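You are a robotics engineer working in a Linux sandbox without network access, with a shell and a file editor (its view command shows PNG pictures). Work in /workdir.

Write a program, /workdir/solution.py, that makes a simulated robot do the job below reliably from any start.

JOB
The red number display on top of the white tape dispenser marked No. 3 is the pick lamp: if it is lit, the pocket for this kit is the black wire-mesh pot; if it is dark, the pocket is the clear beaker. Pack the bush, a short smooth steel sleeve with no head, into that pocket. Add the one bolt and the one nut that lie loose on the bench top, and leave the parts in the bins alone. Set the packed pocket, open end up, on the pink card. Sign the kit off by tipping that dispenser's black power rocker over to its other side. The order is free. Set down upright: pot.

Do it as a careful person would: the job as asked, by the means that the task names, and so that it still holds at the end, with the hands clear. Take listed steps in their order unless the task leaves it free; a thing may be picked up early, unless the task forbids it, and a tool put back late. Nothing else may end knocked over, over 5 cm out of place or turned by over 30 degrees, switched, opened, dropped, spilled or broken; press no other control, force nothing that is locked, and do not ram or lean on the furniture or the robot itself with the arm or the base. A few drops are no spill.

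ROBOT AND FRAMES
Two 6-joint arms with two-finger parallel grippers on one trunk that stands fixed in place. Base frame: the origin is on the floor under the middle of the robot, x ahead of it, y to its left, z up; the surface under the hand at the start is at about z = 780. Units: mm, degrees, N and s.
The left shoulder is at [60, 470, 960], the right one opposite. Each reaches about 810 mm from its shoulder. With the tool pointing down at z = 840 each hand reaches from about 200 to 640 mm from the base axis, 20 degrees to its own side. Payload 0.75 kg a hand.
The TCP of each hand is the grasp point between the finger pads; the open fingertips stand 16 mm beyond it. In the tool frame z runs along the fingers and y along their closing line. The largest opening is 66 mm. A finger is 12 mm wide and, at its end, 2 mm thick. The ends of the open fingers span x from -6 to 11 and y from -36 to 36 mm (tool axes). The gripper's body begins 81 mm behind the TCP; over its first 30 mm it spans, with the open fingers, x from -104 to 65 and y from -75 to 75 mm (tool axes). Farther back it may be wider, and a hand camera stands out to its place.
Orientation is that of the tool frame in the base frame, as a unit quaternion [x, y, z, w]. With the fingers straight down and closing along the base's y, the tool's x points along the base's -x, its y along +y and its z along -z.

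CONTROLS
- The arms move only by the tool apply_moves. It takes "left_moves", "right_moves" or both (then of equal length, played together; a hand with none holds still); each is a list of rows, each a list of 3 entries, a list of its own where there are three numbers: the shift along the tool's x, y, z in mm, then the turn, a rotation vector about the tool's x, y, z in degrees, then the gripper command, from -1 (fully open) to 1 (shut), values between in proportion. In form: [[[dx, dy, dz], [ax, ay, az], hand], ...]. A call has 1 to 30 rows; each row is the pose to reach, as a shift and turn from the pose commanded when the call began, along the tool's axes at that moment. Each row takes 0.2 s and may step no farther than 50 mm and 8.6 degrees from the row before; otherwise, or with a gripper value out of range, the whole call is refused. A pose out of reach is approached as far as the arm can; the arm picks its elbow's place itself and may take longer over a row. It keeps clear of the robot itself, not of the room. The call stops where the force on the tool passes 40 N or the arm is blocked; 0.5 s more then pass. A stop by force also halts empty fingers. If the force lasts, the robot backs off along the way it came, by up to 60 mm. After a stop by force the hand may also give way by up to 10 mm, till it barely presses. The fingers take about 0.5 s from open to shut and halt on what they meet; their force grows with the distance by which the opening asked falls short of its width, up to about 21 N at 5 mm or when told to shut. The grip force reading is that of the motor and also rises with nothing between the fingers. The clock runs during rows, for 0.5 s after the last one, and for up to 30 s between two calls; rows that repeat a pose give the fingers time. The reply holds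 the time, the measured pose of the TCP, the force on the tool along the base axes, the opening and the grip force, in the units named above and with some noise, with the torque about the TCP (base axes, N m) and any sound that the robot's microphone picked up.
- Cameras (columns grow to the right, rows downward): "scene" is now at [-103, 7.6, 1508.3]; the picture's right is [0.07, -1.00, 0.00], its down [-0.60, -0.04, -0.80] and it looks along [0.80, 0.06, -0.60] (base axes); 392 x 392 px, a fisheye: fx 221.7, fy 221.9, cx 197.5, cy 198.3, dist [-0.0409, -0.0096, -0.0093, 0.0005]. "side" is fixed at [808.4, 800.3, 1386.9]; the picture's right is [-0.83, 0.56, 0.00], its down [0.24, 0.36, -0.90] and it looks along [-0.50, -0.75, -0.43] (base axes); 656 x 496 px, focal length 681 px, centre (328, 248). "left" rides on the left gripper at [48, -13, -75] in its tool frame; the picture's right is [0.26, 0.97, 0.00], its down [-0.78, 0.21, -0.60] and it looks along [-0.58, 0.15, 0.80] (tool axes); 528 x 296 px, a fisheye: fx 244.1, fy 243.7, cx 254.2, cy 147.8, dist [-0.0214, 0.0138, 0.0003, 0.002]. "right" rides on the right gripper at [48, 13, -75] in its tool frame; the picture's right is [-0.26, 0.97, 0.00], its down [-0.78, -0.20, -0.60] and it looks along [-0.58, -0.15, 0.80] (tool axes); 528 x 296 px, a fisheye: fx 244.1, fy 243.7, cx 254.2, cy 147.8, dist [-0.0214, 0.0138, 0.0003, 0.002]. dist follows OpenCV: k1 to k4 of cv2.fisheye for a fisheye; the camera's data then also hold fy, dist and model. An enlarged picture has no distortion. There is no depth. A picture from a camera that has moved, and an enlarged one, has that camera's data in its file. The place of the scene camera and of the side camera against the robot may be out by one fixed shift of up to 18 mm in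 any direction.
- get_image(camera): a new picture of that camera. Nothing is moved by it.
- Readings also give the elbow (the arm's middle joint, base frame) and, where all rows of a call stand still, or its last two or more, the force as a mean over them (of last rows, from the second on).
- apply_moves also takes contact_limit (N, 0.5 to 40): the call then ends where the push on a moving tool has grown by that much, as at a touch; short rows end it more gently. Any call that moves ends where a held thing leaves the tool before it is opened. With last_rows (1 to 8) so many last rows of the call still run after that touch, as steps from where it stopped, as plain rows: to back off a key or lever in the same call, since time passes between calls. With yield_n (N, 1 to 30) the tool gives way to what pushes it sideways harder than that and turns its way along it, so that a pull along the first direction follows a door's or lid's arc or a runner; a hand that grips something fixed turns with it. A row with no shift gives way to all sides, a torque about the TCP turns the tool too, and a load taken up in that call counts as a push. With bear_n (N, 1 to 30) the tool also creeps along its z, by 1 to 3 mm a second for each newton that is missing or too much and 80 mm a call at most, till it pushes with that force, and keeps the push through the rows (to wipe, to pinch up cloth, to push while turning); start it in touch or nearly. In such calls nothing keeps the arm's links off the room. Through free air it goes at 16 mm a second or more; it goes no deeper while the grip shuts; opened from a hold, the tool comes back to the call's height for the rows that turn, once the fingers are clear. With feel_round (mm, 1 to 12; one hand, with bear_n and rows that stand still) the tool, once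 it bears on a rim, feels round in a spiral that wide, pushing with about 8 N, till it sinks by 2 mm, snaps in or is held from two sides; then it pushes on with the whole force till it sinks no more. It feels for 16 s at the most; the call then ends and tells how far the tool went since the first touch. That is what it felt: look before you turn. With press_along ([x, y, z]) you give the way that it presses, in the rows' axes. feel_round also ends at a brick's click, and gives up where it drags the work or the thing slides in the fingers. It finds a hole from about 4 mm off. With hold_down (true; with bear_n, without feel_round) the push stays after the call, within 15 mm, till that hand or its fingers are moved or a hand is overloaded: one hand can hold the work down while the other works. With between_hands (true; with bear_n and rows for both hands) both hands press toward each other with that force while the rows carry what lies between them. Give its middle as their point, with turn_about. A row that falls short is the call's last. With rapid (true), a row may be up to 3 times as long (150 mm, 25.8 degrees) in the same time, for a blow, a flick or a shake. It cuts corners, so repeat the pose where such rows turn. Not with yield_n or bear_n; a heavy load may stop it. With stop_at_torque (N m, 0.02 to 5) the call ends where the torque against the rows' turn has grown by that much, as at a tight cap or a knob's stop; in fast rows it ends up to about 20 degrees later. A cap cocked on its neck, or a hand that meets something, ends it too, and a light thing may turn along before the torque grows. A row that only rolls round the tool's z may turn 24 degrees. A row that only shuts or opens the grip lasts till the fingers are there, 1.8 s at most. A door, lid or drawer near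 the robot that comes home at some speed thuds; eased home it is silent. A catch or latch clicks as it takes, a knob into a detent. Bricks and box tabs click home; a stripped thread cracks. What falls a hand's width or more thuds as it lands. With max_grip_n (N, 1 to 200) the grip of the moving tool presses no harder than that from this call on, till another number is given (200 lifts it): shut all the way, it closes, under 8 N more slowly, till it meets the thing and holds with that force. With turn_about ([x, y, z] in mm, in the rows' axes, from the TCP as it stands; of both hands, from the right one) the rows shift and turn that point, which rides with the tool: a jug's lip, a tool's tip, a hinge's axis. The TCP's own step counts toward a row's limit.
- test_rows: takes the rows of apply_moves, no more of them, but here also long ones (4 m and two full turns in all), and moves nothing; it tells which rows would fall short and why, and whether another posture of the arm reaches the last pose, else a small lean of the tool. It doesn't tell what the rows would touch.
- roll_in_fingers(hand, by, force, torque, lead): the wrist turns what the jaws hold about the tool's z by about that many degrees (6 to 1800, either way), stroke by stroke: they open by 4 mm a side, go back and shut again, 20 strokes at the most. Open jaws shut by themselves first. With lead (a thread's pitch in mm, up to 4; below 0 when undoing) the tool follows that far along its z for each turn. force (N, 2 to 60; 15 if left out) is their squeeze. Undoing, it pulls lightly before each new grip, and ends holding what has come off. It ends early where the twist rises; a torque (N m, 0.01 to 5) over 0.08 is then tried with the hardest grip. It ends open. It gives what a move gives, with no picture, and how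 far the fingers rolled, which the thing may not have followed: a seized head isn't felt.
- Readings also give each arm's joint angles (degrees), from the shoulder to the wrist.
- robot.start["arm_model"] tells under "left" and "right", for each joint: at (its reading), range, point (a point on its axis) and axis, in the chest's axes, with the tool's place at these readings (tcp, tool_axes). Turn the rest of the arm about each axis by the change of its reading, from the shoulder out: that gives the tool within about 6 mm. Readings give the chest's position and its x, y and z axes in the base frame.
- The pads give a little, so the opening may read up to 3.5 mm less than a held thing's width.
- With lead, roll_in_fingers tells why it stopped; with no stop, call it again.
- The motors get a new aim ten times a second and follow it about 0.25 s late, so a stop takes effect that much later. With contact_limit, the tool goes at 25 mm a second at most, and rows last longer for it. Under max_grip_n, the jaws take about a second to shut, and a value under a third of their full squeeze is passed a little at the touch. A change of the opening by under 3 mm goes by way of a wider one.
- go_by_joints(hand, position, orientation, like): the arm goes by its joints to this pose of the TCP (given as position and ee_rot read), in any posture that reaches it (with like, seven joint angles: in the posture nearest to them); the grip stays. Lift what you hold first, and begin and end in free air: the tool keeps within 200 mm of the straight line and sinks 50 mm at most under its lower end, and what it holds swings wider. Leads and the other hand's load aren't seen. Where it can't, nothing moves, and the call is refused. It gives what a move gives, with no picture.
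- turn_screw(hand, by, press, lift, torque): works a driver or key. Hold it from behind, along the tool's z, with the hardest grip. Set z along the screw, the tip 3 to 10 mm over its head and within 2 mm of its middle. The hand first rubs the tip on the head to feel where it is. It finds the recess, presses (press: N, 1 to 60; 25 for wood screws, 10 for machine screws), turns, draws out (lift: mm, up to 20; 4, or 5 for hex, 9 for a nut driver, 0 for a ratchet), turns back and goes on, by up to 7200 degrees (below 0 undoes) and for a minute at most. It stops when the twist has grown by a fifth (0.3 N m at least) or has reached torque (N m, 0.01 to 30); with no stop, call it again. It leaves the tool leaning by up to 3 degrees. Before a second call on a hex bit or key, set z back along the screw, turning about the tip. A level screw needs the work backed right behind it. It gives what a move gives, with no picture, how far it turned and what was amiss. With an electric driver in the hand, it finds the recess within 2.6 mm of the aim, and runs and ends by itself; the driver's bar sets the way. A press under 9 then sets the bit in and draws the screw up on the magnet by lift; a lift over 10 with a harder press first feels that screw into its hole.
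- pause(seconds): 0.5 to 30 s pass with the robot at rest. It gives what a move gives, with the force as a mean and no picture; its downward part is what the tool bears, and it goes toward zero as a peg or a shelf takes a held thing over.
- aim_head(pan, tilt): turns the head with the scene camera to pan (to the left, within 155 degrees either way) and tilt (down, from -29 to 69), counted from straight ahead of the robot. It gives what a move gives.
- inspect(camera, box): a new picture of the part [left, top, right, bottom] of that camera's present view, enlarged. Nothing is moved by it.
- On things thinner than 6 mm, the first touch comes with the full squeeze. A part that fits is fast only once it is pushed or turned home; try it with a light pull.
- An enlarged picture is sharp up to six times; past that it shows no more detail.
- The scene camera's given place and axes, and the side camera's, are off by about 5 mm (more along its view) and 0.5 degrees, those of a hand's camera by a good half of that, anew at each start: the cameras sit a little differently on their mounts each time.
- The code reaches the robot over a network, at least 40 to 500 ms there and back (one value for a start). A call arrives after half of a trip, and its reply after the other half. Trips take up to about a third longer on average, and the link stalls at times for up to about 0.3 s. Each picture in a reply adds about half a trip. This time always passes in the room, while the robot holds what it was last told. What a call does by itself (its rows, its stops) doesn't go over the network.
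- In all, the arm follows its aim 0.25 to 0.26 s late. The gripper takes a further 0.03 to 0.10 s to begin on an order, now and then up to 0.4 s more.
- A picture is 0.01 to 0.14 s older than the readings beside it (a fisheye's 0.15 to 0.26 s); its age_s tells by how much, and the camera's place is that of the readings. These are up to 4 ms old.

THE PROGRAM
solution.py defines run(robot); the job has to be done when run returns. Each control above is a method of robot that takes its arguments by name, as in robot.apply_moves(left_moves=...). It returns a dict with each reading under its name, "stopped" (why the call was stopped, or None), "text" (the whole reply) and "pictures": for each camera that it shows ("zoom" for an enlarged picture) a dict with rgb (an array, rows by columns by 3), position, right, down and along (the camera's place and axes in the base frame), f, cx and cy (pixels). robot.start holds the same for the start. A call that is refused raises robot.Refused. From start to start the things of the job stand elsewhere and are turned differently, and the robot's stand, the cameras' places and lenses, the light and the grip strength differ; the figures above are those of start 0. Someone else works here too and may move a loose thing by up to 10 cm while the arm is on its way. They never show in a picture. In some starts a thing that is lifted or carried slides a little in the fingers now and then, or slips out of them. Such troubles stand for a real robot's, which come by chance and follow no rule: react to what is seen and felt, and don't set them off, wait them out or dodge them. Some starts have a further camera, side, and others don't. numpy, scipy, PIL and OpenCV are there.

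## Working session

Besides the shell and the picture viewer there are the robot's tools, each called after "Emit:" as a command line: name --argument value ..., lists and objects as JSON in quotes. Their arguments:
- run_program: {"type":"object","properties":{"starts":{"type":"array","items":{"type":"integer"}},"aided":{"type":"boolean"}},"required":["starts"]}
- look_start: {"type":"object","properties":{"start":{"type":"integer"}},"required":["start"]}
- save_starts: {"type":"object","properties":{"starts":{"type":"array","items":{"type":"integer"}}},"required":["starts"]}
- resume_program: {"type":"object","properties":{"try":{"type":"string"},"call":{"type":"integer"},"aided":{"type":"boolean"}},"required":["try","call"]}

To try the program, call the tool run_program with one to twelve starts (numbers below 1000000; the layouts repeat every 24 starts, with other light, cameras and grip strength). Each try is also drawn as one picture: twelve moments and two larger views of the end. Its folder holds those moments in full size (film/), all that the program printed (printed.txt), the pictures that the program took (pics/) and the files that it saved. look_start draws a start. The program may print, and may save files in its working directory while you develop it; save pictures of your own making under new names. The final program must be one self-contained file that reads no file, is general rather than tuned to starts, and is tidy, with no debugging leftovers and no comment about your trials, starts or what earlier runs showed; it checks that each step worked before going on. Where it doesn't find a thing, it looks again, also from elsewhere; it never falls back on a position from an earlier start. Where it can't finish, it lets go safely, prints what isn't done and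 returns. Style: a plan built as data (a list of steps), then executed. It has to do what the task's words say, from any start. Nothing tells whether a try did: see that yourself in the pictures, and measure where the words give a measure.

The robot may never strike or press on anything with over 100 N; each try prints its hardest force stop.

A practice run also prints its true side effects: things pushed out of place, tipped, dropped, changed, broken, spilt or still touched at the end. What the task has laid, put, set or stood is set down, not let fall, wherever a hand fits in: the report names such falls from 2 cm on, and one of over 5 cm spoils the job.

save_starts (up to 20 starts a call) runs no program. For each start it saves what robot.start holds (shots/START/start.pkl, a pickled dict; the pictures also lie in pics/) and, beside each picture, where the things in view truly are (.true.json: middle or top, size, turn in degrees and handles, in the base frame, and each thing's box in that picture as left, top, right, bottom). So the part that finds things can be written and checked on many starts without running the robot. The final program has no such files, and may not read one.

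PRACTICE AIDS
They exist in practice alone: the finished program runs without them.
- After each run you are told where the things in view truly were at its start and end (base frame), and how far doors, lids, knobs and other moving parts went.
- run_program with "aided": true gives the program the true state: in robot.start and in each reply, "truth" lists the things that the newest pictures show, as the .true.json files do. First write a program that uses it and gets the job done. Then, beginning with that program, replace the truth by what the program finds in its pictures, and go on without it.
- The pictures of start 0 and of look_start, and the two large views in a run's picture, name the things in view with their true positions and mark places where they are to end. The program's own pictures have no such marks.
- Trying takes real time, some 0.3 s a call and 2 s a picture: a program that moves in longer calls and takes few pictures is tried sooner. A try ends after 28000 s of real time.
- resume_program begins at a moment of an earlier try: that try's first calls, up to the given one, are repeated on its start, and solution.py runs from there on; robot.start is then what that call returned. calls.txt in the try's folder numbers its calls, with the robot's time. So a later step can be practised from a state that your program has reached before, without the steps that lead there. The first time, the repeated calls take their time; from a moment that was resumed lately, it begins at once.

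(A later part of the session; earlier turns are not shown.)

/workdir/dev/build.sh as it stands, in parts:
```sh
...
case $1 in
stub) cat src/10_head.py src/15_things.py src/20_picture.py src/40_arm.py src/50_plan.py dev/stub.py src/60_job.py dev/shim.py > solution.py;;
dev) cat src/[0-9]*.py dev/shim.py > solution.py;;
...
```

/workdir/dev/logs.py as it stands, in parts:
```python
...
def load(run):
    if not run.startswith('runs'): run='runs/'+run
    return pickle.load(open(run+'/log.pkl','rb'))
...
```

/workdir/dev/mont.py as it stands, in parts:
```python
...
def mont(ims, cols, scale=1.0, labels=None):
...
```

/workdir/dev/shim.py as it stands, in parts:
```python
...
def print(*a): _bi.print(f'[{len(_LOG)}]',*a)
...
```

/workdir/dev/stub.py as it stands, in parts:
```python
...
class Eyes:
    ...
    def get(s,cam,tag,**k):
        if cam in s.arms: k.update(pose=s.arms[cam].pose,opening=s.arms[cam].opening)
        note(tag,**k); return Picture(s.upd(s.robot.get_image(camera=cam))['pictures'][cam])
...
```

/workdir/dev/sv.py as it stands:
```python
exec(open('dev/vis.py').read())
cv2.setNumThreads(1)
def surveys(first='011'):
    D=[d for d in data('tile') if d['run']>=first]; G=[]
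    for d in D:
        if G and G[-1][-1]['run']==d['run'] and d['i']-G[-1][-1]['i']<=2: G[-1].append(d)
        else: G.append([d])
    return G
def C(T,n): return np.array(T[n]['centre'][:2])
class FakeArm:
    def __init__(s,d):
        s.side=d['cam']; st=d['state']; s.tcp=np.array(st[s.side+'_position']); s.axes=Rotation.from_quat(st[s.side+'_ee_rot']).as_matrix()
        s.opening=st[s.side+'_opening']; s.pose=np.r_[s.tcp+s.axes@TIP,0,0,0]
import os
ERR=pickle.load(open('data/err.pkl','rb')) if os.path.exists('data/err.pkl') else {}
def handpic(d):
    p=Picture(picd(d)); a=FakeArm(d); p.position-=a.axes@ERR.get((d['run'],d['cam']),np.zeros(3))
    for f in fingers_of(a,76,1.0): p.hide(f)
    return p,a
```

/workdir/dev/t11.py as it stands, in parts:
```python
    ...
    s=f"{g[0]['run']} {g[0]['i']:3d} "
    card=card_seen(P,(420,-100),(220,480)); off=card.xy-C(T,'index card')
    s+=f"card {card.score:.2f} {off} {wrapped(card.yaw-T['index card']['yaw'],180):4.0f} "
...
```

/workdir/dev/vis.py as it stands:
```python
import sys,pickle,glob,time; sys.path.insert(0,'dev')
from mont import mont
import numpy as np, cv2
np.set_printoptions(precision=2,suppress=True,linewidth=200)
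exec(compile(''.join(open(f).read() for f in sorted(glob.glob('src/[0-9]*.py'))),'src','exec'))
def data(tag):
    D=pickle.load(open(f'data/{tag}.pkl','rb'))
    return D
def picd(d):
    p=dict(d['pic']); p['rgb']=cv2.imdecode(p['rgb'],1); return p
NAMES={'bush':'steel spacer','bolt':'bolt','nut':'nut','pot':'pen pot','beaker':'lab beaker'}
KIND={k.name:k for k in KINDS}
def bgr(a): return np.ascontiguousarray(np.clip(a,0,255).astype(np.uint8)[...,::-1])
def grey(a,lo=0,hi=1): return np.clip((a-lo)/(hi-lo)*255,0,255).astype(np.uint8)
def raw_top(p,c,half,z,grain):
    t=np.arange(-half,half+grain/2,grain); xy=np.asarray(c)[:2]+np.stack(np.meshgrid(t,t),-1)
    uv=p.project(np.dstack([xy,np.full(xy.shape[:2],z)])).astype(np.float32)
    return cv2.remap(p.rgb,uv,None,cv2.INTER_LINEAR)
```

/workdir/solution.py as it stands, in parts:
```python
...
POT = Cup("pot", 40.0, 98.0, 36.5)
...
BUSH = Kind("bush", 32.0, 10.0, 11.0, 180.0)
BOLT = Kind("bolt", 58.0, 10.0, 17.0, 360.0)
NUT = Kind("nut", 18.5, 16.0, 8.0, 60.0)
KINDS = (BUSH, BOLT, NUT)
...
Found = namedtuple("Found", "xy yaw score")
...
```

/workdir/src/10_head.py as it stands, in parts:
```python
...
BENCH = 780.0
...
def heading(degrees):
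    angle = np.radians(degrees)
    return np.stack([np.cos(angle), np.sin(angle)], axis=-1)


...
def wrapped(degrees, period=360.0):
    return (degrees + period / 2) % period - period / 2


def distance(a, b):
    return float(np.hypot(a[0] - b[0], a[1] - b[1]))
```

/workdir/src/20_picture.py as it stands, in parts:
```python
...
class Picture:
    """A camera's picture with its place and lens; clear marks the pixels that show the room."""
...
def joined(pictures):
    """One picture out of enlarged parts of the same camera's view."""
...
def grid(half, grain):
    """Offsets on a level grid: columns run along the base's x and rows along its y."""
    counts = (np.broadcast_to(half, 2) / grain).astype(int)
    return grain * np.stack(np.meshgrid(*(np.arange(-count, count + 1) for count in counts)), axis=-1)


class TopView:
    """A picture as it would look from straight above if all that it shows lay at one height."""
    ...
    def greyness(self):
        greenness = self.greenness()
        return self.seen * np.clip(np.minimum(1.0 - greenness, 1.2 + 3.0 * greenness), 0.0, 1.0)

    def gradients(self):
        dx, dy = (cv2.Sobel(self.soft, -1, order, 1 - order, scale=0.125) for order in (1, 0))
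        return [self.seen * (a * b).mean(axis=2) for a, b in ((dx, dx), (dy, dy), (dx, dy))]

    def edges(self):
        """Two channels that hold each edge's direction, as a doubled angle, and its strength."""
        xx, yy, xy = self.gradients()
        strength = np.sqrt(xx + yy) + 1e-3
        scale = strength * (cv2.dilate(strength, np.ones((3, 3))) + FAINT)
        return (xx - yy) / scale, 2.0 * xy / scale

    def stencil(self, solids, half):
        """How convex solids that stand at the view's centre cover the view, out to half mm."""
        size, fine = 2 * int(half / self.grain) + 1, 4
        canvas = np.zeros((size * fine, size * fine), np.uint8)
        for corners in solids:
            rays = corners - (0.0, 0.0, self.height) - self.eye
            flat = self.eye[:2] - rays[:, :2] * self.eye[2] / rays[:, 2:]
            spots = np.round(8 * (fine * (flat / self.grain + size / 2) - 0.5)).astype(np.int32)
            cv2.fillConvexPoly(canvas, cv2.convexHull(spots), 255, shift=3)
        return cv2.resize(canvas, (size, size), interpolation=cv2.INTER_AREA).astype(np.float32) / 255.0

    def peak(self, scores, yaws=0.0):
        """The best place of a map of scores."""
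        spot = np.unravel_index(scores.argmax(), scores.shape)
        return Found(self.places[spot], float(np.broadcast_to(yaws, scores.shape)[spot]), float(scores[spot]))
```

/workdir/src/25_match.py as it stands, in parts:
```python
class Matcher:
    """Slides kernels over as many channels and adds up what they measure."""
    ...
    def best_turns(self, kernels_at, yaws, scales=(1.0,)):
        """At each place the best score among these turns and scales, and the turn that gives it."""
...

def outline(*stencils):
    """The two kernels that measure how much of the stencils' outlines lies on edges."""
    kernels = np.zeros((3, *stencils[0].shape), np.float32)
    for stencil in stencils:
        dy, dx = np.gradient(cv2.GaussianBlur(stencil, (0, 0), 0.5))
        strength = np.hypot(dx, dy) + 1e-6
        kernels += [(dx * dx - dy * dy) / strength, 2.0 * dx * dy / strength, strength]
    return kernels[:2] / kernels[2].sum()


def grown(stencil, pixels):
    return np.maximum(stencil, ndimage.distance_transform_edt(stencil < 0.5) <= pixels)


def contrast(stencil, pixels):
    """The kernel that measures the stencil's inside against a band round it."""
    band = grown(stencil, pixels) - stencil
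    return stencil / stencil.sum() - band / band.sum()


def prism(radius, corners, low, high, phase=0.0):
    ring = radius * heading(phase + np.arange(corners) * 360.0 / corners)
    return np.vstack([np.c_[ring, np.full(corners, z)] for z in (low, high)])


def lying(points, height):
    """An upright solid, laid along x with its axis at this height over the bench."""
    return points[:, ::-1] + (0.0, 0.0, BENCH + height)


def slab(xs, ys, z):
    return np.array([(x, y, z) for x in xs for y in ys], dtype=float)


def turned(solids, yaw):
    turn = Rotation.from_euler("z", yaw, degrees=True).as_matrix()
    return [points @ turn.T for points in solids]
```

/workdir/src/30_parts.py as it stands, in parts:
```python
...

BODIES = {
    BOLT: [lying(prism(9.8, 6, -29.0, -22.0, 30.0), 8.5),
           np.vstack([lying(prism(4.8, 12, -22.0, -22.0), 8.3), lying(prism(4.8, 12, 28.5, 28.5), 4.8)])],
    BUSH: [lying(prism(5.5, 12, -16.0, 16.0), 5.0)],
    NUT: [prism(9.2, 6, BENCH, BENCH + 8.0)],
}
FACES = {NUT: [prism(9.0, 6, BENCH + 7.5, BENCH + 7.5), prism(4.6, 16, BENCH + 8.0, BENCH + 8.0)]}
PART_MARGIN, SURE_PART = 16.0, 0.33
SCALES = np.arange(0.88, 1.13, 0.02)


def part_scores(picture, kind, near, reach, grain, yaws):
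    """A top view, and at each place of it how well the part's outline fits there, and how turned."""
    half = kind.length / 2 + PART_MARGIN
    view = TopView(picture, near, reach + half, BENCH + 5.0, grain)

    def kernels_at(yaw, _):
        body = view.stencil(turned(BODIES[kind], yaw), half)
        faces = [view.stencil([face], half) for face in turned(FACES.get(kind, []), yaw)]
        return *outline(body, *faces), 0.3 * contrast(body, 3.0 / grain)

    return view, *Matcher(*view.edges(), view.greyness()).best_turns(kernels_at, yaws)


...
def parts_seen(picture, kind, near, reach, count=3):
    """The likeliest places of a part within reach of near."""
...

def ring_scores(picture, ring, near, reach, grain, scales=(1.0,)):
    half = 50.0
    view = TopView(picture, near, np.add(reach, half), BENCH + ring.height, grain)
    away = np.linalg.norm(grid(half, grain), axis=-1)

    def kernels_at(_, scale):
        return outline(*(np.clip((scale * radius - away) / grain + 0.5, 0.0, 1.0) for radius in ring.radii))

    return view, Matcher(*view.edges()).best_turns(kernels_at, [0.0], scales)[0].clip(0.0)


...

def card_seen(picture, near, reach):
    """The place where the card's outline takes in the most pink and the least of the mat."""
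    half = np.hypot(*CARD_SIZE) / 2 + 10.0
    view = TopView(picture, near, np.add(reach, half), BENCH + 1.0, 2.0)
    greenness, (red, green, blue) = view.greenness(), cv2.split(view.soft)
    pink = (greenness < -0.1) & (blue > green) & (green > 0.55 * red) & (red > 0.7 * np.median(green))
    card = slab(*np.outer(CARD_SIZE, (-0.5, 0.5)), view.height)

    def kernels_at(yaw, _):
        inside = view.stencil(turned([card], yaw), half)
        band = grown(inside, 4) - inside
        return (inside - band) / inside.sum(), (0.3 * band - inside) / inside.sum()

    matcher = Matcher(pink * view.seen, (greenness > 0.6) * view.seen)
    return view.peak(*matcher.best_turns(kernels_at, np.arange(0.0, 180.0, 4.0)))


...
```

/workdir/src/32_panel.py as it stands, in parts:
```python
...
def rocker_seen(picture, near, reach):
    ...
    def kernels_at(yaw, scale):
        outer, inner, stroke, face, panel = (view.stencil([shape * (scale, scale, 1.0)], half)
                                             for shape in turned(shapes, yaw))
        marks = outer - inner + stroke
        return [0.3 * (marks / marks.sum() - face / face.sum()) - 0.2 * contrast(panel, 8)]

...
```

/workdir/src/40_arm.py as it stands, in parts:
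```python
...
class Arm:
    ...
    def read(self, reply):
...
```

```bash
cd /workdir; cat > dev/t16.py <<'E'
exec(open('dev/sv.py').read())
want=[('012_start30',95),('012_start30',105),('012_start30',135),('012_start30',222),('012_start31',59),('012_start31',62),('012_start32',104),('012_start34',159),('013_start38',38),('013_start42',201),('013_start43',28),('013_start44',96),('013_start44',106),('013_start44',135),('013_start44',146),('012_start28',127),('011_start25',59),('011_start33',68)]
ims=[];lb=[]
for d in data('part'):
    if (d['run'],d['i']) not in want: continue
    p,a=handpic(d); kind=KIND[d['note']['kind']]; t=d['T'][NAMES[kind.name]]
    f=max(parts_seen(p,kind,d['note']['near'],d['note']['reach']+6,3),key=lambda f:f.score)
    w=TopView(p,f.xy,45,785,0.3); im=bgr(w.rgb*(0.6+0.4*w.seen[...,None]))
    for m in [w.stencil(turned(BODIES[kind],f.yaw),45)]+[w.stencil([x],45) for x in turned(FACES.get(kind,[]),f.yaw)]:
        cv2.drawContours(im,cv2.findContours((m>0.5).astype(np.uint8),0,1)[0],-1,(0,0,255),1)
    ims.append(im); lb.append('%s %d %.2f e%d'%(d['run'][-2:],d['i'],f.score,np.degrees(np.arctan2(np.hypot(*w.eye[:2]),w.eye[2]))))
cv2.imwrite('view/a.png',mont(ims,6,1,lb))
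E
python3 dev/t16.py
```

```text
(no output)
```

View /workdir/view/a.png

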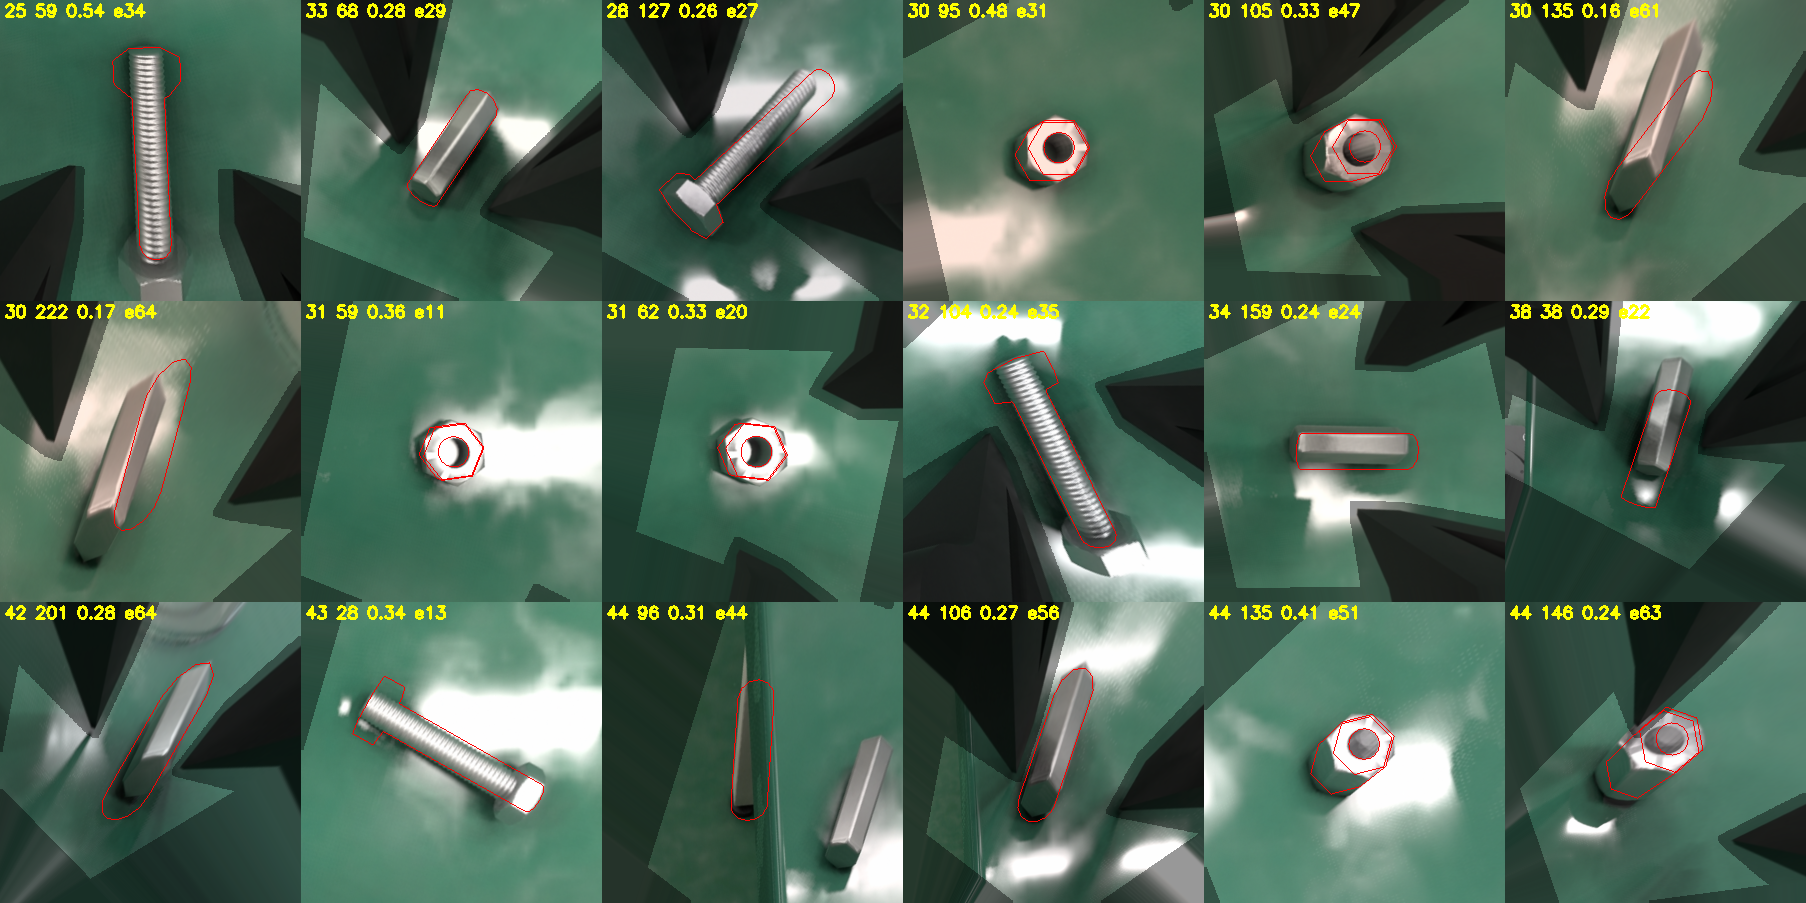

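```bash
cd /workdir; python3 - <<'E'
s=open('src/30_parts.py').read()
i=s.index('def part_scores'); j=s.index('def ring_scores')
s=s[:i]+'''def part_scores(picture, kind, near, reach, grain, yaws, scales):
    """A top view, and at each place of it how well the part's outline fits there, and how turned."""
    half = kind.length / 2 + PART_MARGIN
    view = TopView(picture, near, np.add(reach, half), BENCH + 5.0, grain)

    def kernels_at(yaw, scale):
        body = view.stencil(turned(BODIES[kind], yaw), half, scale)
        faces = [view.stencil([face], half, scale) for face in turned(FACES.get(kind, []), yaw)]
        return *outline(body, *faces), 0.3 * contrast(body, 3.0 / grain)

    return view, *Matcher(*view.edges(), view.greyness()).best_turns(kernels_at, yaws, scales)


def refined_part(picture, kind, rough, scales):
    """The part's exact place. The score is cut where edges run on beyond its outline."""
    yaws = rough.yaw + np.linspace(-1.0, 1.0, 7) * 300.0 / kind.length
    view, scores, yaws = part_scores(picture, kind, rough.xy, 4.0, 0.7, yaws, scales)
    found = view.peak(scores, yaws)
    half = kind.length / 2 + PART_MARGIN
    view = TopView(picture, found.xy, half, BENCH + 5.0, 0.7)
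    body = view.stencil(turned(BODIES[kind], found.yaw), half, max(scales))
    energy = sum(view.gradients()[:2])
    own, close, wide = ((energy * grown(body, width / view.grain)).sum() for width in (1.5, 3.0, 13.0))
    return found._replace(score=found.score * own / (own + wide - close + 1e-6))


def parts_seen(picture, kind, near, reach, yaw=0.0, turn=180.0, scales=(1.0,)):
    """The likeliest places of a part within reach of near and turned from yaw by up to turn."""
    turn = min(turn, kind.period / 2)
    yaws = yaw + np.arange(-turn, turn, 300.0 / kind.length)
    view, scores, yaws = part_scores(picture, kind, near, reach, 1.0, yaws, scales[::2])
    finds = []
    for _ in range(3):
        rough = view.peak(scores, yaws)
        if rough.score > 0.15:
            finds.append(refined_part(picture, kind, rough, scales))
        scores[np.linalg.norm(view.places - rough.xy, axis=-1) < 8.0] = 0.0
    return finds


'''+s[j:]
open('src/30_parts.py','w').write(s)
s=open('src/20_picture.py').read()
s=s.replace("def stencil(self, solids, half):","def stencil(self, solids, half, scale=1.0):").replace("(fine * (flat / self.grain + size / 2) - 0.5)","(fine * (scale * flat / self.grain + size / 2) - 0.5)")
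open('src/20_picture.py','w').write(s)
s=open('src/32_panel.py').read()
s=s.replace('''(view.stencil([shape * (scale, scale, 1.0)], half)
                                             for shape in turned(shapes, yaw))''','''(view.stencil([shape], half, scale) for shape in turned(shapes, yaw))''')
open('src/32_panel.py','w').write(s)
E
cat > dev/t17.py <<'E'
exec(open('dev/sv.py').read())
rows=[];pics=[]
D=[d for d in data('part') if d['run']>='011']
for d in D[int(sys.argv[1])::2]:
    t0=time.time(); p,a=handpic(d); kind=KIND[d['note']['kind']]; t=d['T'][NAMES[kind.name]]
    lean=np.degrees(np.arccos(-a.axes[2,2]))
    if a.pose[2]<797: p.position[2]+=BENCH+1.2+0.12*lean-a.pose[2]
    fs=sorted(parts_seen(p,kind,d['note']['near'],d['note']['reach']+6,t['yaw']+3,20,SCALES[::2]),key=lambda f:-f.score)
    f=fs[0] if fs else Found(np.zeros(2),0,0); sec=max([g.score for g in fs[1:] if distance(g.xy,f.xy)>6]+[0])
    rows.append((d['run'],d['i'],kind.name,a.pose[2],f.score,sec,*(f.xy-t['centre'][:2]),wrapped(f.yaw-t['yaw'],kind.period),time.time()-t0,distance(d['note']['near'],t['centre'])))
    w=TopView(p,f.xy,45,785,0.4); im=bgr(w.rgb*(0.6+0.4*w.seen[...,None]))
    for m in [w.stencil(turned(BODIES[kind],f.yaw),45)]+[w.stencil([x],45) for x in turned(FACES.get(kind,[]),f.yaw)]:
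        cv2.drawContours(im,cv2.findContours((m>0.5).astype(np.uint8),0,1)[0],-1,(0,0,255),1)
    pics.append(im)
pickle.dump((rows,pics),open(f'data/h{sys.argv[1]}.pkl','wb'))
E
cat > dev/t18.py <<'E'
exec(open('dev/sv.py').read())
A,B=(pickle.load(open(f'data/h{i}.pkl','rb')) for i in(0,1)); rows=A[0]+B[0]; pics=A[1]+B[1]
for k in KINDS:
    for lo,hi in((860,999),(797,860),(0,797)):
        X=np.array([r[4:10] for r in rows if r[2]==k.name and lo<=r[3]<hi and r[10]<10])
        print(k.name,lo,len(X),'score',np.percentile(X[:,0],[0,10,50]),'2nd',X[:,1].max().round(2),'ratio',(X[:,1]/X[:,0]).max().round(2),'err',np.percentile(np.hypot(X[:,2],X[:,3]),[50,100]),'yaw',np.abs(X[:,4]).max().round(),'t',X[:,5].mean().round(2))
print('absent',[round(r[4],2) for r in rows if r[10]>10])
o=sorted([i for i,r in enumerate(rows) if r[10]<10],key=lambda i:rows[i][4]-rows[i][5]-0.01*abs(rows[i][8]))[:24]
cv2.imwrite('view/a.png',mont([pics[i] for i in o],8,1,['%s %d %.2f %.2f y%d'%(rows[i][0][-2:],rows[i][1],rows[i][4],rows[i][5],rows[i][8]) for i in o]))
E
(python3 dev/t17.py 0 & python3 dev/t17.py 1; wait); python3 dev/t18.py
```

```text
bolt 860 27 score [0.39 0.44 0.51] 2nd 0.59 ratio 1.0 err [ 7.75 14.34] yaw 4.0 t 0.6
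bolt 797 27 score [0.38 0.42 0.51] 2nd 0.59 ratio 0.99 err [ 5.28 11.67] yaw 5.0 t 0.59
bolt 0 27 score [0.36 0.41 0.51] 2nd 0.59 ratio 0.95 err [ 3.27 11.45] yaw 5.0 t 0.58
bush 860 28 score [0.3  0.41 0.48] 2nd 0.41 ratio 0.86 err [ 8.63 42.09] yaw 14.0 t 0.37
bush 797 27 score [0.21 0.23 0.47] 2nd 0.39 ratio 0.94 err [ 6.82 17.7 ] yaw 11.0 t 0.39
bush 0 19 score [0.32 0.37 0.47] 2nd 0.37 ratio 0.91 err [ 5.  14.5] yaw 5.0 t 0.36
nut 860 27 score [0.35 0.49 0.65] 2nd 0.36 ratio 0.61 err [ 7.07 16.02] yaw 26.0 t 0.39
nut 797 44 score [0.38 0.54 0.62] 2nd 0.28 ratio 0.42 err [ 4.72 14.63] yaw 5.0 t 0.32
nut 0 44 score [0.19 0.5  0.55] 2nd 0.26 ratio 0.44 err [ 4.24 18.16] yaw 28.0 t 0.3
absent [0, np.float32(0.14), 0, 0, np.float32(0.13)]/workdir/dev/t17.py:6: RuntimeWarning: invalid value encountered in arccos
  lean=np.degrees(np.arccos(-a.axes[2,2]))
```

View /workdir/view/a.png

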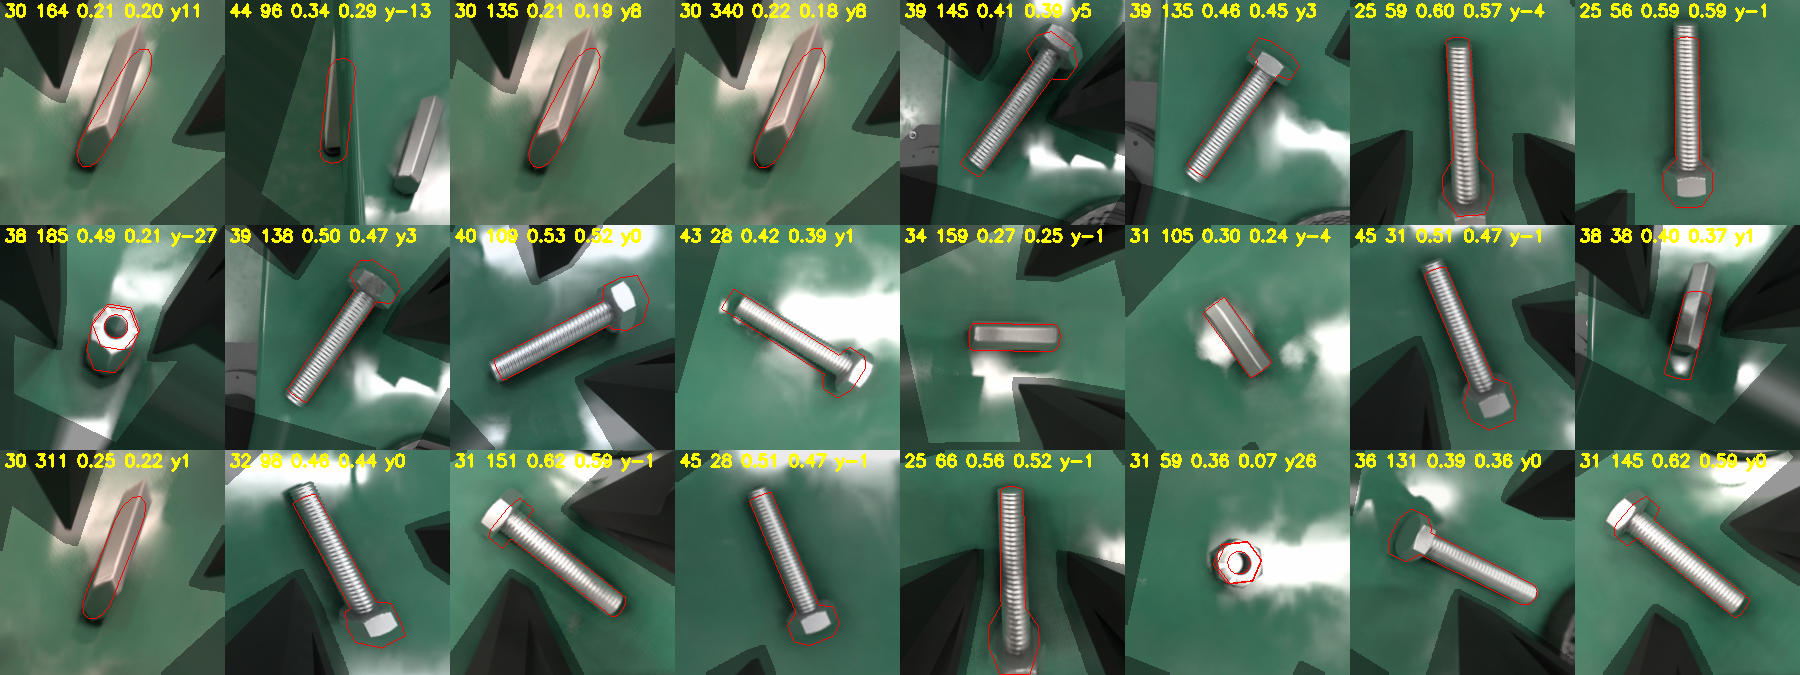

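```bash
cd /workdir; python3 - <<'E'
s=open('src/30_parts.py').read()
i=s.index('BODIES = {'); j=s.index('PART_MARGIN,')
s=s[:i]+'''# Each part as convex solids: its body, the faces that shine, and its hole.
Shape = namedtuple("Shape", "body bright hole")
SHANK = np.vstack([lying(prism(4.7, 12, -22.0, -22.0), 8.3), lying(prism(4.7, 12, 28.5, 28.5), 4.8)])
SLEEVE = lying(prism(5.5, 12, -16.0, 16.0), 5.5)
SHAPES = {
    BOLT: Shape([SHANK, lying(prism(9.6, 6, -28.5, -22.0, 30.0), 8.5)],
                [SHANK, slab((-28.5, -21.5), (-4.8, 4.8), BENCH + 16.8)], []),
    BUSH: Shape([SLEEVE], [SLEEVE], []),
    NUT: Shape([prism(9.2, 6, BENCH, BENCH + 7.5)], [prism(9.2, 6, BENCH + 7.5, BENCH + 7.5)],
               [prism(4.6, 16, BENCH + 8.0, BENCH + 8.0)]),
}
'''+s[j:]
s=s.replace('''        body = view.stencil(turned(BODIES[kind], yaw), half, scale)
        faces = [view.stencil([face], half, scale) for face in turned(FACES.get(kind, []), yaw)]
        return *outline(body, *faces), 0.3 * contrast(body, 3.0 / grain)
''','''        body, bright, hole = (view.stencil(turned(solids, yaw), half, scale) for solids in SHAPES[kind])
        return *outline(body, bright, hole, weight=weight), 0.3 * contrast(bright, 3.0 / grain)
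''')
s=s.replace("BENCH + 5.0, grain)\n","BENCH + 5.0, grain)\n    weight = 1.0 + ENDS * (np.linalg.norm(grid(half, grain), axis=-1) / (kind.length / 2)).clip(0.0, 1.0) ** 4\n",1)
s=s.replace("turned(BODIES[kind], found.yaw)","turned(SHAPES[kind].body, found.yaw)")
s=s.replace("SCALES = np.arange(0.88, 1.13, 0.02)","SCALES = np.arange(0.88, 1.21, 0.02)\nENDS = 1.0")
open('src/30_parts.py','w').write(s)
s=open('src/25_match.py').read()
s=s.replace("def outline(*stencils):","def outline(*stencils, weight=1.0):").replace("return kernels[:2] / kernels[2].sum()","return weight * kernels[:2] / (weight * kernels[2]).sum()")
open('src/25_match.py','w').write(s)
s=open('dev/t17.py').read()
s=s.replace("[w.stencil(turned(BODIES[kind],f.yaw),45)]+[w.stencil([x],45) for x in turned(FACES.get(kind,[]),f.yaw)]","[w.stencil(turned(x,f.yaw),45) for x in SHAPES[kind]]")
s=s.replace("np.arccos(-a.axes[2,2])","np.arccos(min(1,-a.axes[2,2]))").replace("rows=[];pics=[]","rows=[];pics=[];ENDS=float(sys.argv[2])")
s=s.replace("distance(d['note']['near'],t['centre'])))","distance(d['note']['near'],t['centre']),t['yaw']))")
open('dev/t17.py','w').write(s)
s=open('dev/t18.py').read()
s=s.replace("print('absent'","""S=sorted([r for r in rows if r[10]<10],key=lambda r:r[:2])
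for k in KINDS:
    E=[]
    for a,b in zip(S,S[1:]):
        if a[0]==b[0] and a[2]==b[2]==k.name and b[1]-a[1]<12 and b[3]<a[3]-10: E.append(np.abs((np.array(a[6:8])-b[6:8])@heading([a[11],a[11]+90]).T))
    print(k.name,'jump along/across',np.percentile(E,[50,90,100],axis=0).T.ravel())
print('absent'""")
open('dev/t18.py','w').write(s)
E
for e in 0 4 1.5; do echo ENDS $e; (python3 dev/t17.py 0 $e & python3 dev/t17.py 1 $e; wait); python3 dev/t18.py; done
```

```text
ENDS 0
bolt 860 27 score [0.39 0.45 0.52] 2nd 0.6 ratio 0.99 err [ 7.28 14.  ] yaw 4.0 t 1.02
bolt 797 27 score [0.37 0.44 0.53] 2nd 0.59 ratio 1.0 err [ 4.67 11.7 ] yaw 5.0 t 1.03
bolt 0 27 score [0.33 0.42 0.51] 2nd 0.53 ratio 0.93 err [ 4.06 12.36] yaw 5.0 t 1.01
bush 860 28 score [0.31 0.41 0.49] 2nd 0.41 ratio 0.87 err [ 8.81 41.9 ] yaw 14.0 t 0.61
bush 797 27 score [0.27 0.28 0.46] 2nd 0.4 ratio 0.96 err [ 6.82 15.86] yaw 5.0 t 0.64
bush 0 19 score [0.31 0.36 0.46] 2nd 0.37 ratio 0.94 err [ 5.   14.84] yaw 5.0 t 0.62
nut 860 27 score [0.36 0.53 0.64] 2nd 0.35 ratio 0.56 err [ 7.07 16.02] yaw 26.0 t 0.48
nut 797 44 score [0.39 0.54 0.62] 2nd 0.28 ratio 0.44 err [ 5. 15.] yaw 5.0 t 0.42
nut 0 44 score [0.21 0.51 0.55] 2nd 0.24 ratio 0.48 err [ 4.36 18.16] yaw 27.0 t 0.45
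bolt jump along/across [2.56 4.91 9.26 0.97 3.87 4.62]
bush jump along/across [ 2.15  5.24 17.6   0.82  3.1  33.12]
nut jump along/across [1.12 4.62 7.92 0.93 2.81 7.79]
absent [0, 0, 0, 0, np.float32(0.15)]
ENDS 4
bolt 860 27 score [0.36 0.43 0.51] 2nd 0.46 ratio 0.86 err [ 5.83 13.96] yaw 4.0 t 0.98
bolt 797 27 score [0.34 0.41 0.49] 2nd 0.53 ratio 0.86 err [ 4.12 11.7 ] yaw 5.0 t 0.96
bolt 0 27 score [0.32 0.37 0.5 ] 2nd 0.54 ratio 0.89 err [ 4.   11.45] yaw 5.0 t 0.97
bush 860 28 score [0.3  0.38 0.42] 2nd 0.35 ratio 0.87 err [ 7.89 17.36] yaw 5.0 t 0.61
bush 797 27 score [0.24 0.27 0.45] 2nd 0.34 ratio 0.91 err [ 6.61 15.3 ] yaw 11.0 t 0.56
bush 0 19 score [0.31 0.33 0.46] 2nd 0.34 ratio 0.97 err [4.24 9.84] yaw 5.0 t 0.64
nut 860 27 score [0.36 0.51 0.61] 2nd 0.38 ratio 0.66 err [ 7.07 16.02] yaw 26.0 t 0.46
nut 797 44 score [0.38 0.53 0.62] 2nd 0.29 ratio 0.71 err [ 5. 15.] yaw 6.0 t 0.43
nut 0 44 score [0.21 0.51 0.54] 2nd 0.25 ratio 0.56 err [ 4.3  14.07] yaw 27.0 t 0.43
bolt jump along/across [1.35 3.84 5.51 0.97 3.48 4.93]
bush jump along/across [ 2.04  5.24 13.88  1.27  3.08  4.  ]
nut jump along/across [1.11 4.62 7.12 1.08 2.62 7.79]
absent [0, np.float32(0.1), 0, 0, np.float32(0.17)]
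ENDS 1.5
bolt 860 27 score [0.37 0.44 0.51] 2nd 0.5 ratio 0.91 err [ 7.54 14.32] yaw 4.0 t 0.96
bolt 797 27 score [0.35 0.42 0.51] 2nd 0.55 ratio 0.97 err [ 4.12 11.7 ] yaw 5.0 t 0.97
bolt 0 27 score [0.33 0.39 0.51] 2nd 0.57 ratio 0.94 err [ 4.   11.45] yaw 5.0 t 0.97
bush 860 28 score [0.31 0.4  0.44] 2nd 0.36 ratio 0.98 err [ 8.81 41.9 ] yaw 14.0 t 0.56
bush 797 27 score [0.24 0.27 0.44] 2nd 0.36 ratio 0.93 err [ 6.61 15.3 ] yaw 11.0 t 0.63
bush 0 19 score [0.31 0.33 0.46] 2nd 0.36 ratio 0.99 err [ 4.7  14.84] yaw 5.0 t 0.59
nut 860 27 score [0.36 0.52 0.62] 2nd 0.37 ratio 0.61 err [ 7.07 16.02] yaw 26.0 t 0.46
nut 797 44 score [0.38 0.53 0.62] 2nd 0.28 ratio 0.68 err [ 5. 15.] yaw 6.0 t 0.41
nut 0 44 score [0.2  0.51 0.54] 2nd 0.25 ratio 0.55 err [ 4.3  18.03] yaw 27.0 t 0.4
bolt jump along/across [1.37 5.04 9.08 1.05 3.73 4.54]
bush jump along/across [ 2.34  5.37 15.1   1.05  3.5  33.12]
nut jump along/across [1.06 4.62 8.38 1.05 2.62 7.79]
absent [0, np.float32(0.09), 0, 0, np.float32(0.13)]
```

View /workdir/view/a.png

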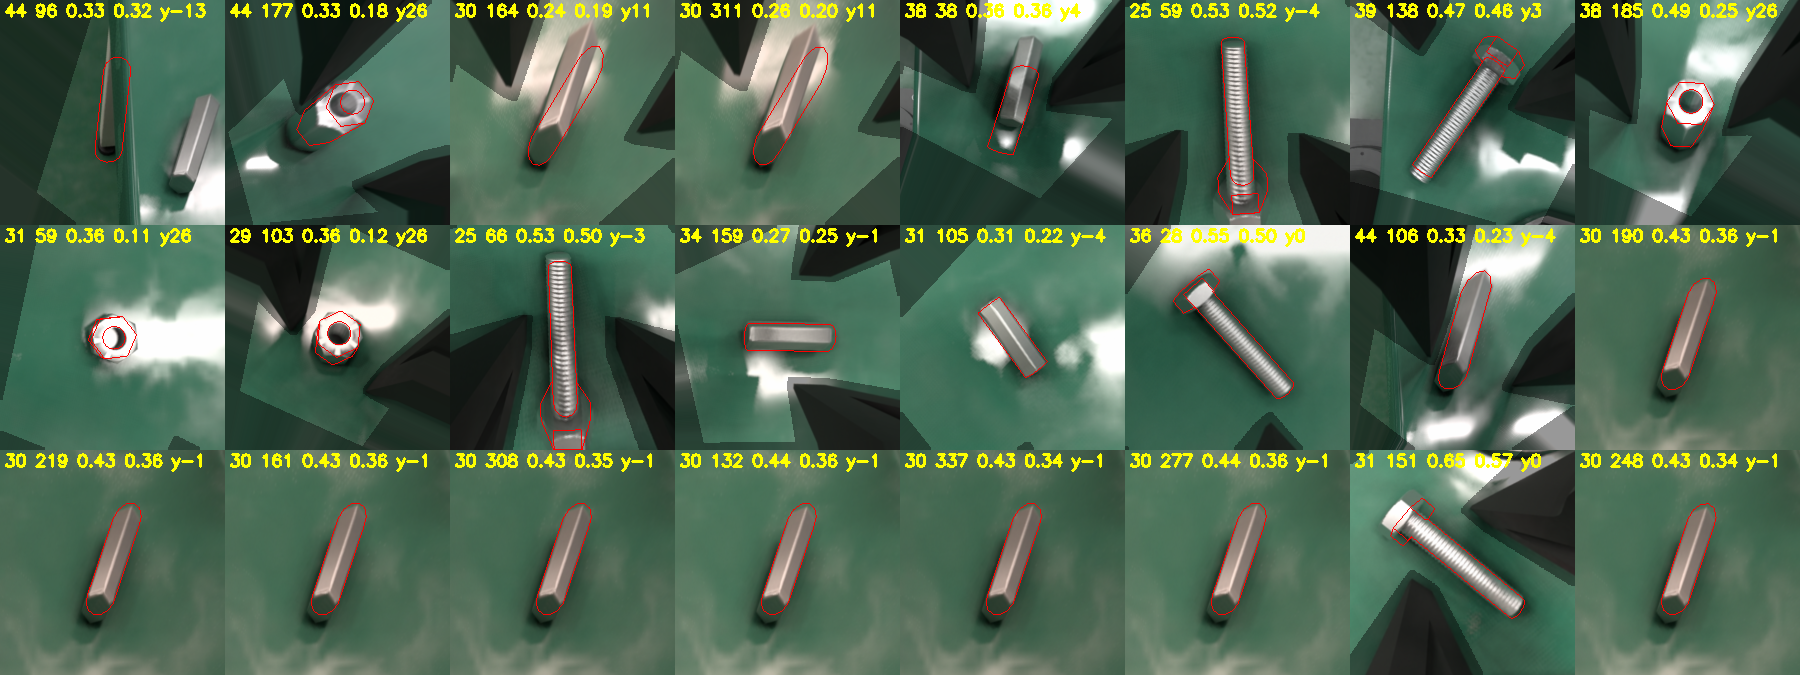

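```bash
cd /workdir; python3 - <<'E'
s=open('src/30_parts.py').read()
s=s.replace("\nENDS = 1.0","")
s=s.replace("weight = 1.0 + ENDS * (np.linalg.norm(grid(half, grain), axis=-1) / (kind.length / 2)).clip(0.0, 1.0) ** 4","weight = 1.0 + 3.5 * np.minimum(2.0 * np.linalg.norm(grid(half, grain), axis=-1) / kind.length, 1.0) ** 4")
s=s.replace("np.linspace(-1.0, 1.0, 7) * 300.0 / kind.length","np.linspace(-1.0, 1.0, 5) * 160.0 / kind.length")
s=s.replace("""    turn = min(turn, kind.period / 2)
    yaws = yaw + np.arange(-turn, turn, 300.0 / kind.length)
""","""    step = 280.0 / kind.length
    steps = int(min(turn, kind.period / 2) / step)
    yaws = yaw + step * np.arange(-steps, steps + 1)
""")
i=s.index('def ring_scores'); j=s.index('def card_seen')
s=s[:i]+'''def ring_scores(picture, ring, near, reach, grain, scales):
    """A top view, and at each place of it how much of the ring's visible part lies on edges."""
    half = 52.0
    view = TopView(picture, near, np.add(reach, half), BENCH + ring.height, grain)
    away = np.linalg.norm(grid(half, grain), axis=-1)

    def kernels_at(_, scale):
        return outline(*(np.clip((scale * radius - away) / grain + 0.5, 0.0, 1.0) for radius in ring.radii))

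    band = np.abs(away - ring.radii[-1]) < 2.0
    visible = Matcher(view.seen).scores(band / band.sum()).clip(0.45)
    return view, Matcher(*view.edges()).best_turns(kernels_at, [0.0], scales)[0].clip(0.0) / visible


def cup_seen(picture, cup, near, reach):
    """Where the cup's foot is, seen from afar."""
    (view, foot), (_, rim) = (ring_scores(picture, ring, near, reach, 1.0, (1.0,)) for ring in (cup.foot, cup.rim))
    return view.peak(np.sqrt(foot * cv2.dilate(rim, np.ones((9, 9)))))


def mouth_seen(picture, cup, near, reach):
    """Where the cup's mouth is, seen from close by."""
    (view, rim), (_, foot) = (ring_scores(picture, ring, near, reach, 0.8, SCALES) for ring in (cup.rim, cup.foot))
    return view.peak(np.sqrt(rim * cv2.dilate(foot, np.ones((31, 31)))))


'''+s[j:]
open('src/30_parts.py','w').write(s)
E
cat > dev/t19.py <<'E'
exec(open('dev/sv.py').read())
rows=[]; rng=np.random.default_rng(0)
for d in [d for d in data('cup') if d['run']>='011'][int(sys.argv[1])::2]:
    p,a=handpic(d); c=C(d['T'],'pen pot'); f=mouth_seen(p,POT,d['note']['near'],40)
    v,rim=ring_scores(p,POT.rim,c,95,0.8,SCALES); _,foot=ring_scores(p,POT.foot,c,95,0.8,SCALES); s=np.sqrt(rim*cv2.dilate(foot,np.ones((31,31))))
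    g=v.peak(rim); k=np.linalg.norm(v.places-f.xy,axis=-1)>14
    rows.append((f.score,s[k].max(),g.score,rim[k].max(),*(f.xy-c),distance(c,d['note']['near']),distance(g.xy,f.xy)))
X=np.array(rows); print(X[X[:,6]>35]); X=X[X[:,6]<35]
print(len(X),'both',np.percentile(X[:,0],[0,5,50]),np.percentile(X[:,1],[50,95,100]),'rim',np.percentile(X[:,2],[0,5,50]),np.percentile(X[:,3],[50,95,100]),np.percentile(np.hypot(X[:,4],X[:,5]),[50,100]),X[:,7].max())
E
(python3 dev/t19.py 0 & python3 dev/t19.py 1; wait)
cat > dev/t20.py <<'E'
exec(open('dev/sv.py').read())
ims=[];lb=[]
for d in [d for d in data('inside') if d['run']>='012'][:48]:
    p,a=handpic(d); c=C(d['T'],'pen pot')
    v=TopView(p,c,50,785,0.55); ims.append(bgr(v.rgb*(0.6+0.4*v.seen[...,None]))); lb.append(d['run'][-2:]+' '+str(d['i']))
cv2.imwrite('view/a.png',mont(ims,10,1,lb))
E
python3 dev/t20.py
```

```text
[[  0.19   0.2    0.26   0.26 -92.2  -60.6   91.92  27.41]]
84 both [0.29 0.33 0.41] [0.25 0.32 0.34] rim [0.26 0.34 0.4 ] [0.2  0.26 0.3 ] [5.6  9.63] 1.979898987322321
[]
84 both [0.31 0.33 0.4 ] [0.25 0.31 0.36] rim [0.32 0.34 0.38] [0.2  0.24 0.27] [ 4.73 11.31] 2.884441020371209
```

View /workdir/view/a.png

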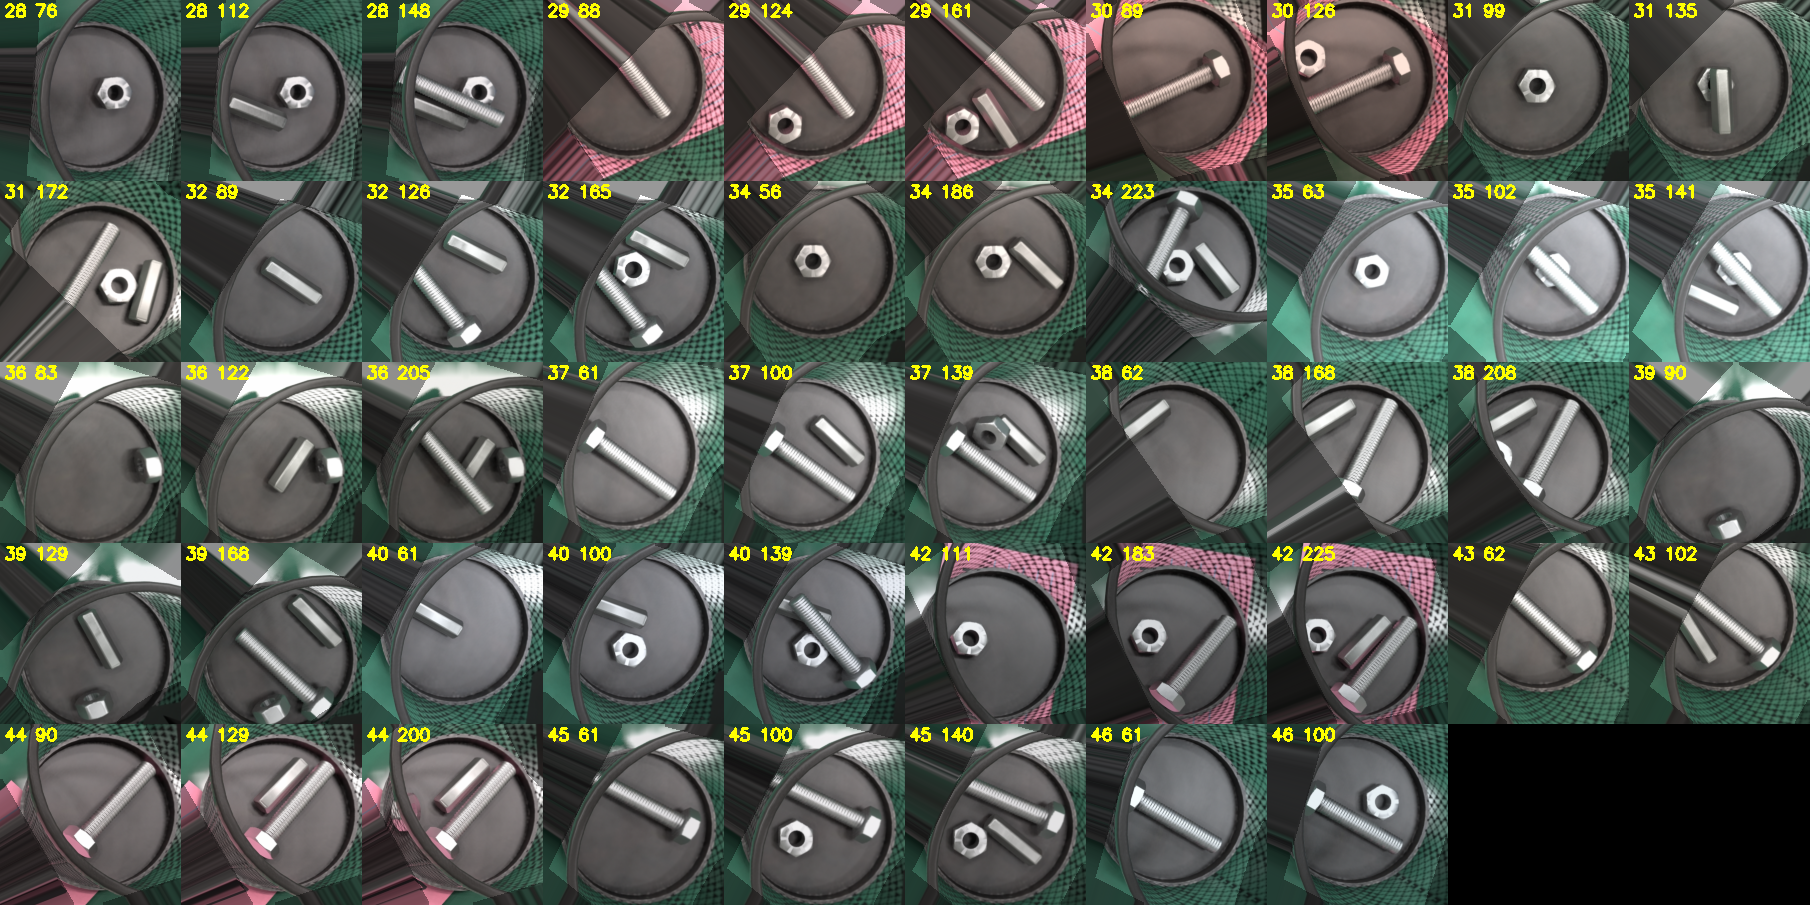

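```bash
cd /workdir; cat > dev/t21.py <<'E'
exec(open('dev/sv.py').read())
ims=[];lb=[]
S={}
for g in surveys():
    if g[0]['run'] not in S:
        P=joined([Picture(picd(d)) for d in g]); S[g[0]['run']]=card_seen(P,C(g[-1]['T'],'index card'),(40,40)).xy-C(g[-1]['T'],'index card')
for d in data('arrived'):
    if d['cam']!='scene': continue
    p=Picture(picd(d)); t=d['T']['pen pot']; lift=t['centre'][2]-829; c=np.array(t['centre'][:2])
    v,s=ring_scores(p,POT.foot._replace(height=6+16),c+S[d['run']],30,1.0,(1.0,)); f=v.peak(s); s[np.linalg.norm(v.places-f.xy,axis=-1)<8]=0
    k=card_seen(p,C(d['T'],'index card'),(40,40))
    w=TopView(p,f.xy,80,802,0.7); im=bgr(w.rgb*1.3); cv2.circle(im,(114,114),int(41/.7),(0,0,255))
    cv2.putText(im,'%d %d t%d l%d'%(*(f.xy-c-S[d['run']]),t['tilt'],lift),(4,40),0,.55,(0,255,255),2)
    cv2.putText(im,'card %.2f %d %d'%(k.score,*(k.xy-C(d['T'],'index card')-S[d['run']])),(4,220),0,.55,(0,255,255),2)
    ims.append(im); lb.append('%s %.2f %.2f'%(d['run'][-2:],f.score,s.max()))
cv2.imwrite('view/a.png',mont(ims,8,1,lb))
E
python3 dev/t21.py
```

```text
Traceback (most recent call last):
  File "/workdir/dev/t21.py", line 10, in <module>
    v,s=ring_scores(p,POT.foot._replace(height=6+16),c+S[d['run']],30,1.0,(1.0,)); f=v.peak(s); s[np.linalg.norm(v.places-f.xy,axis=-1)<8]=0
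                                                       ~^^^^^^^^^^
KeyError: '009_start25'
```

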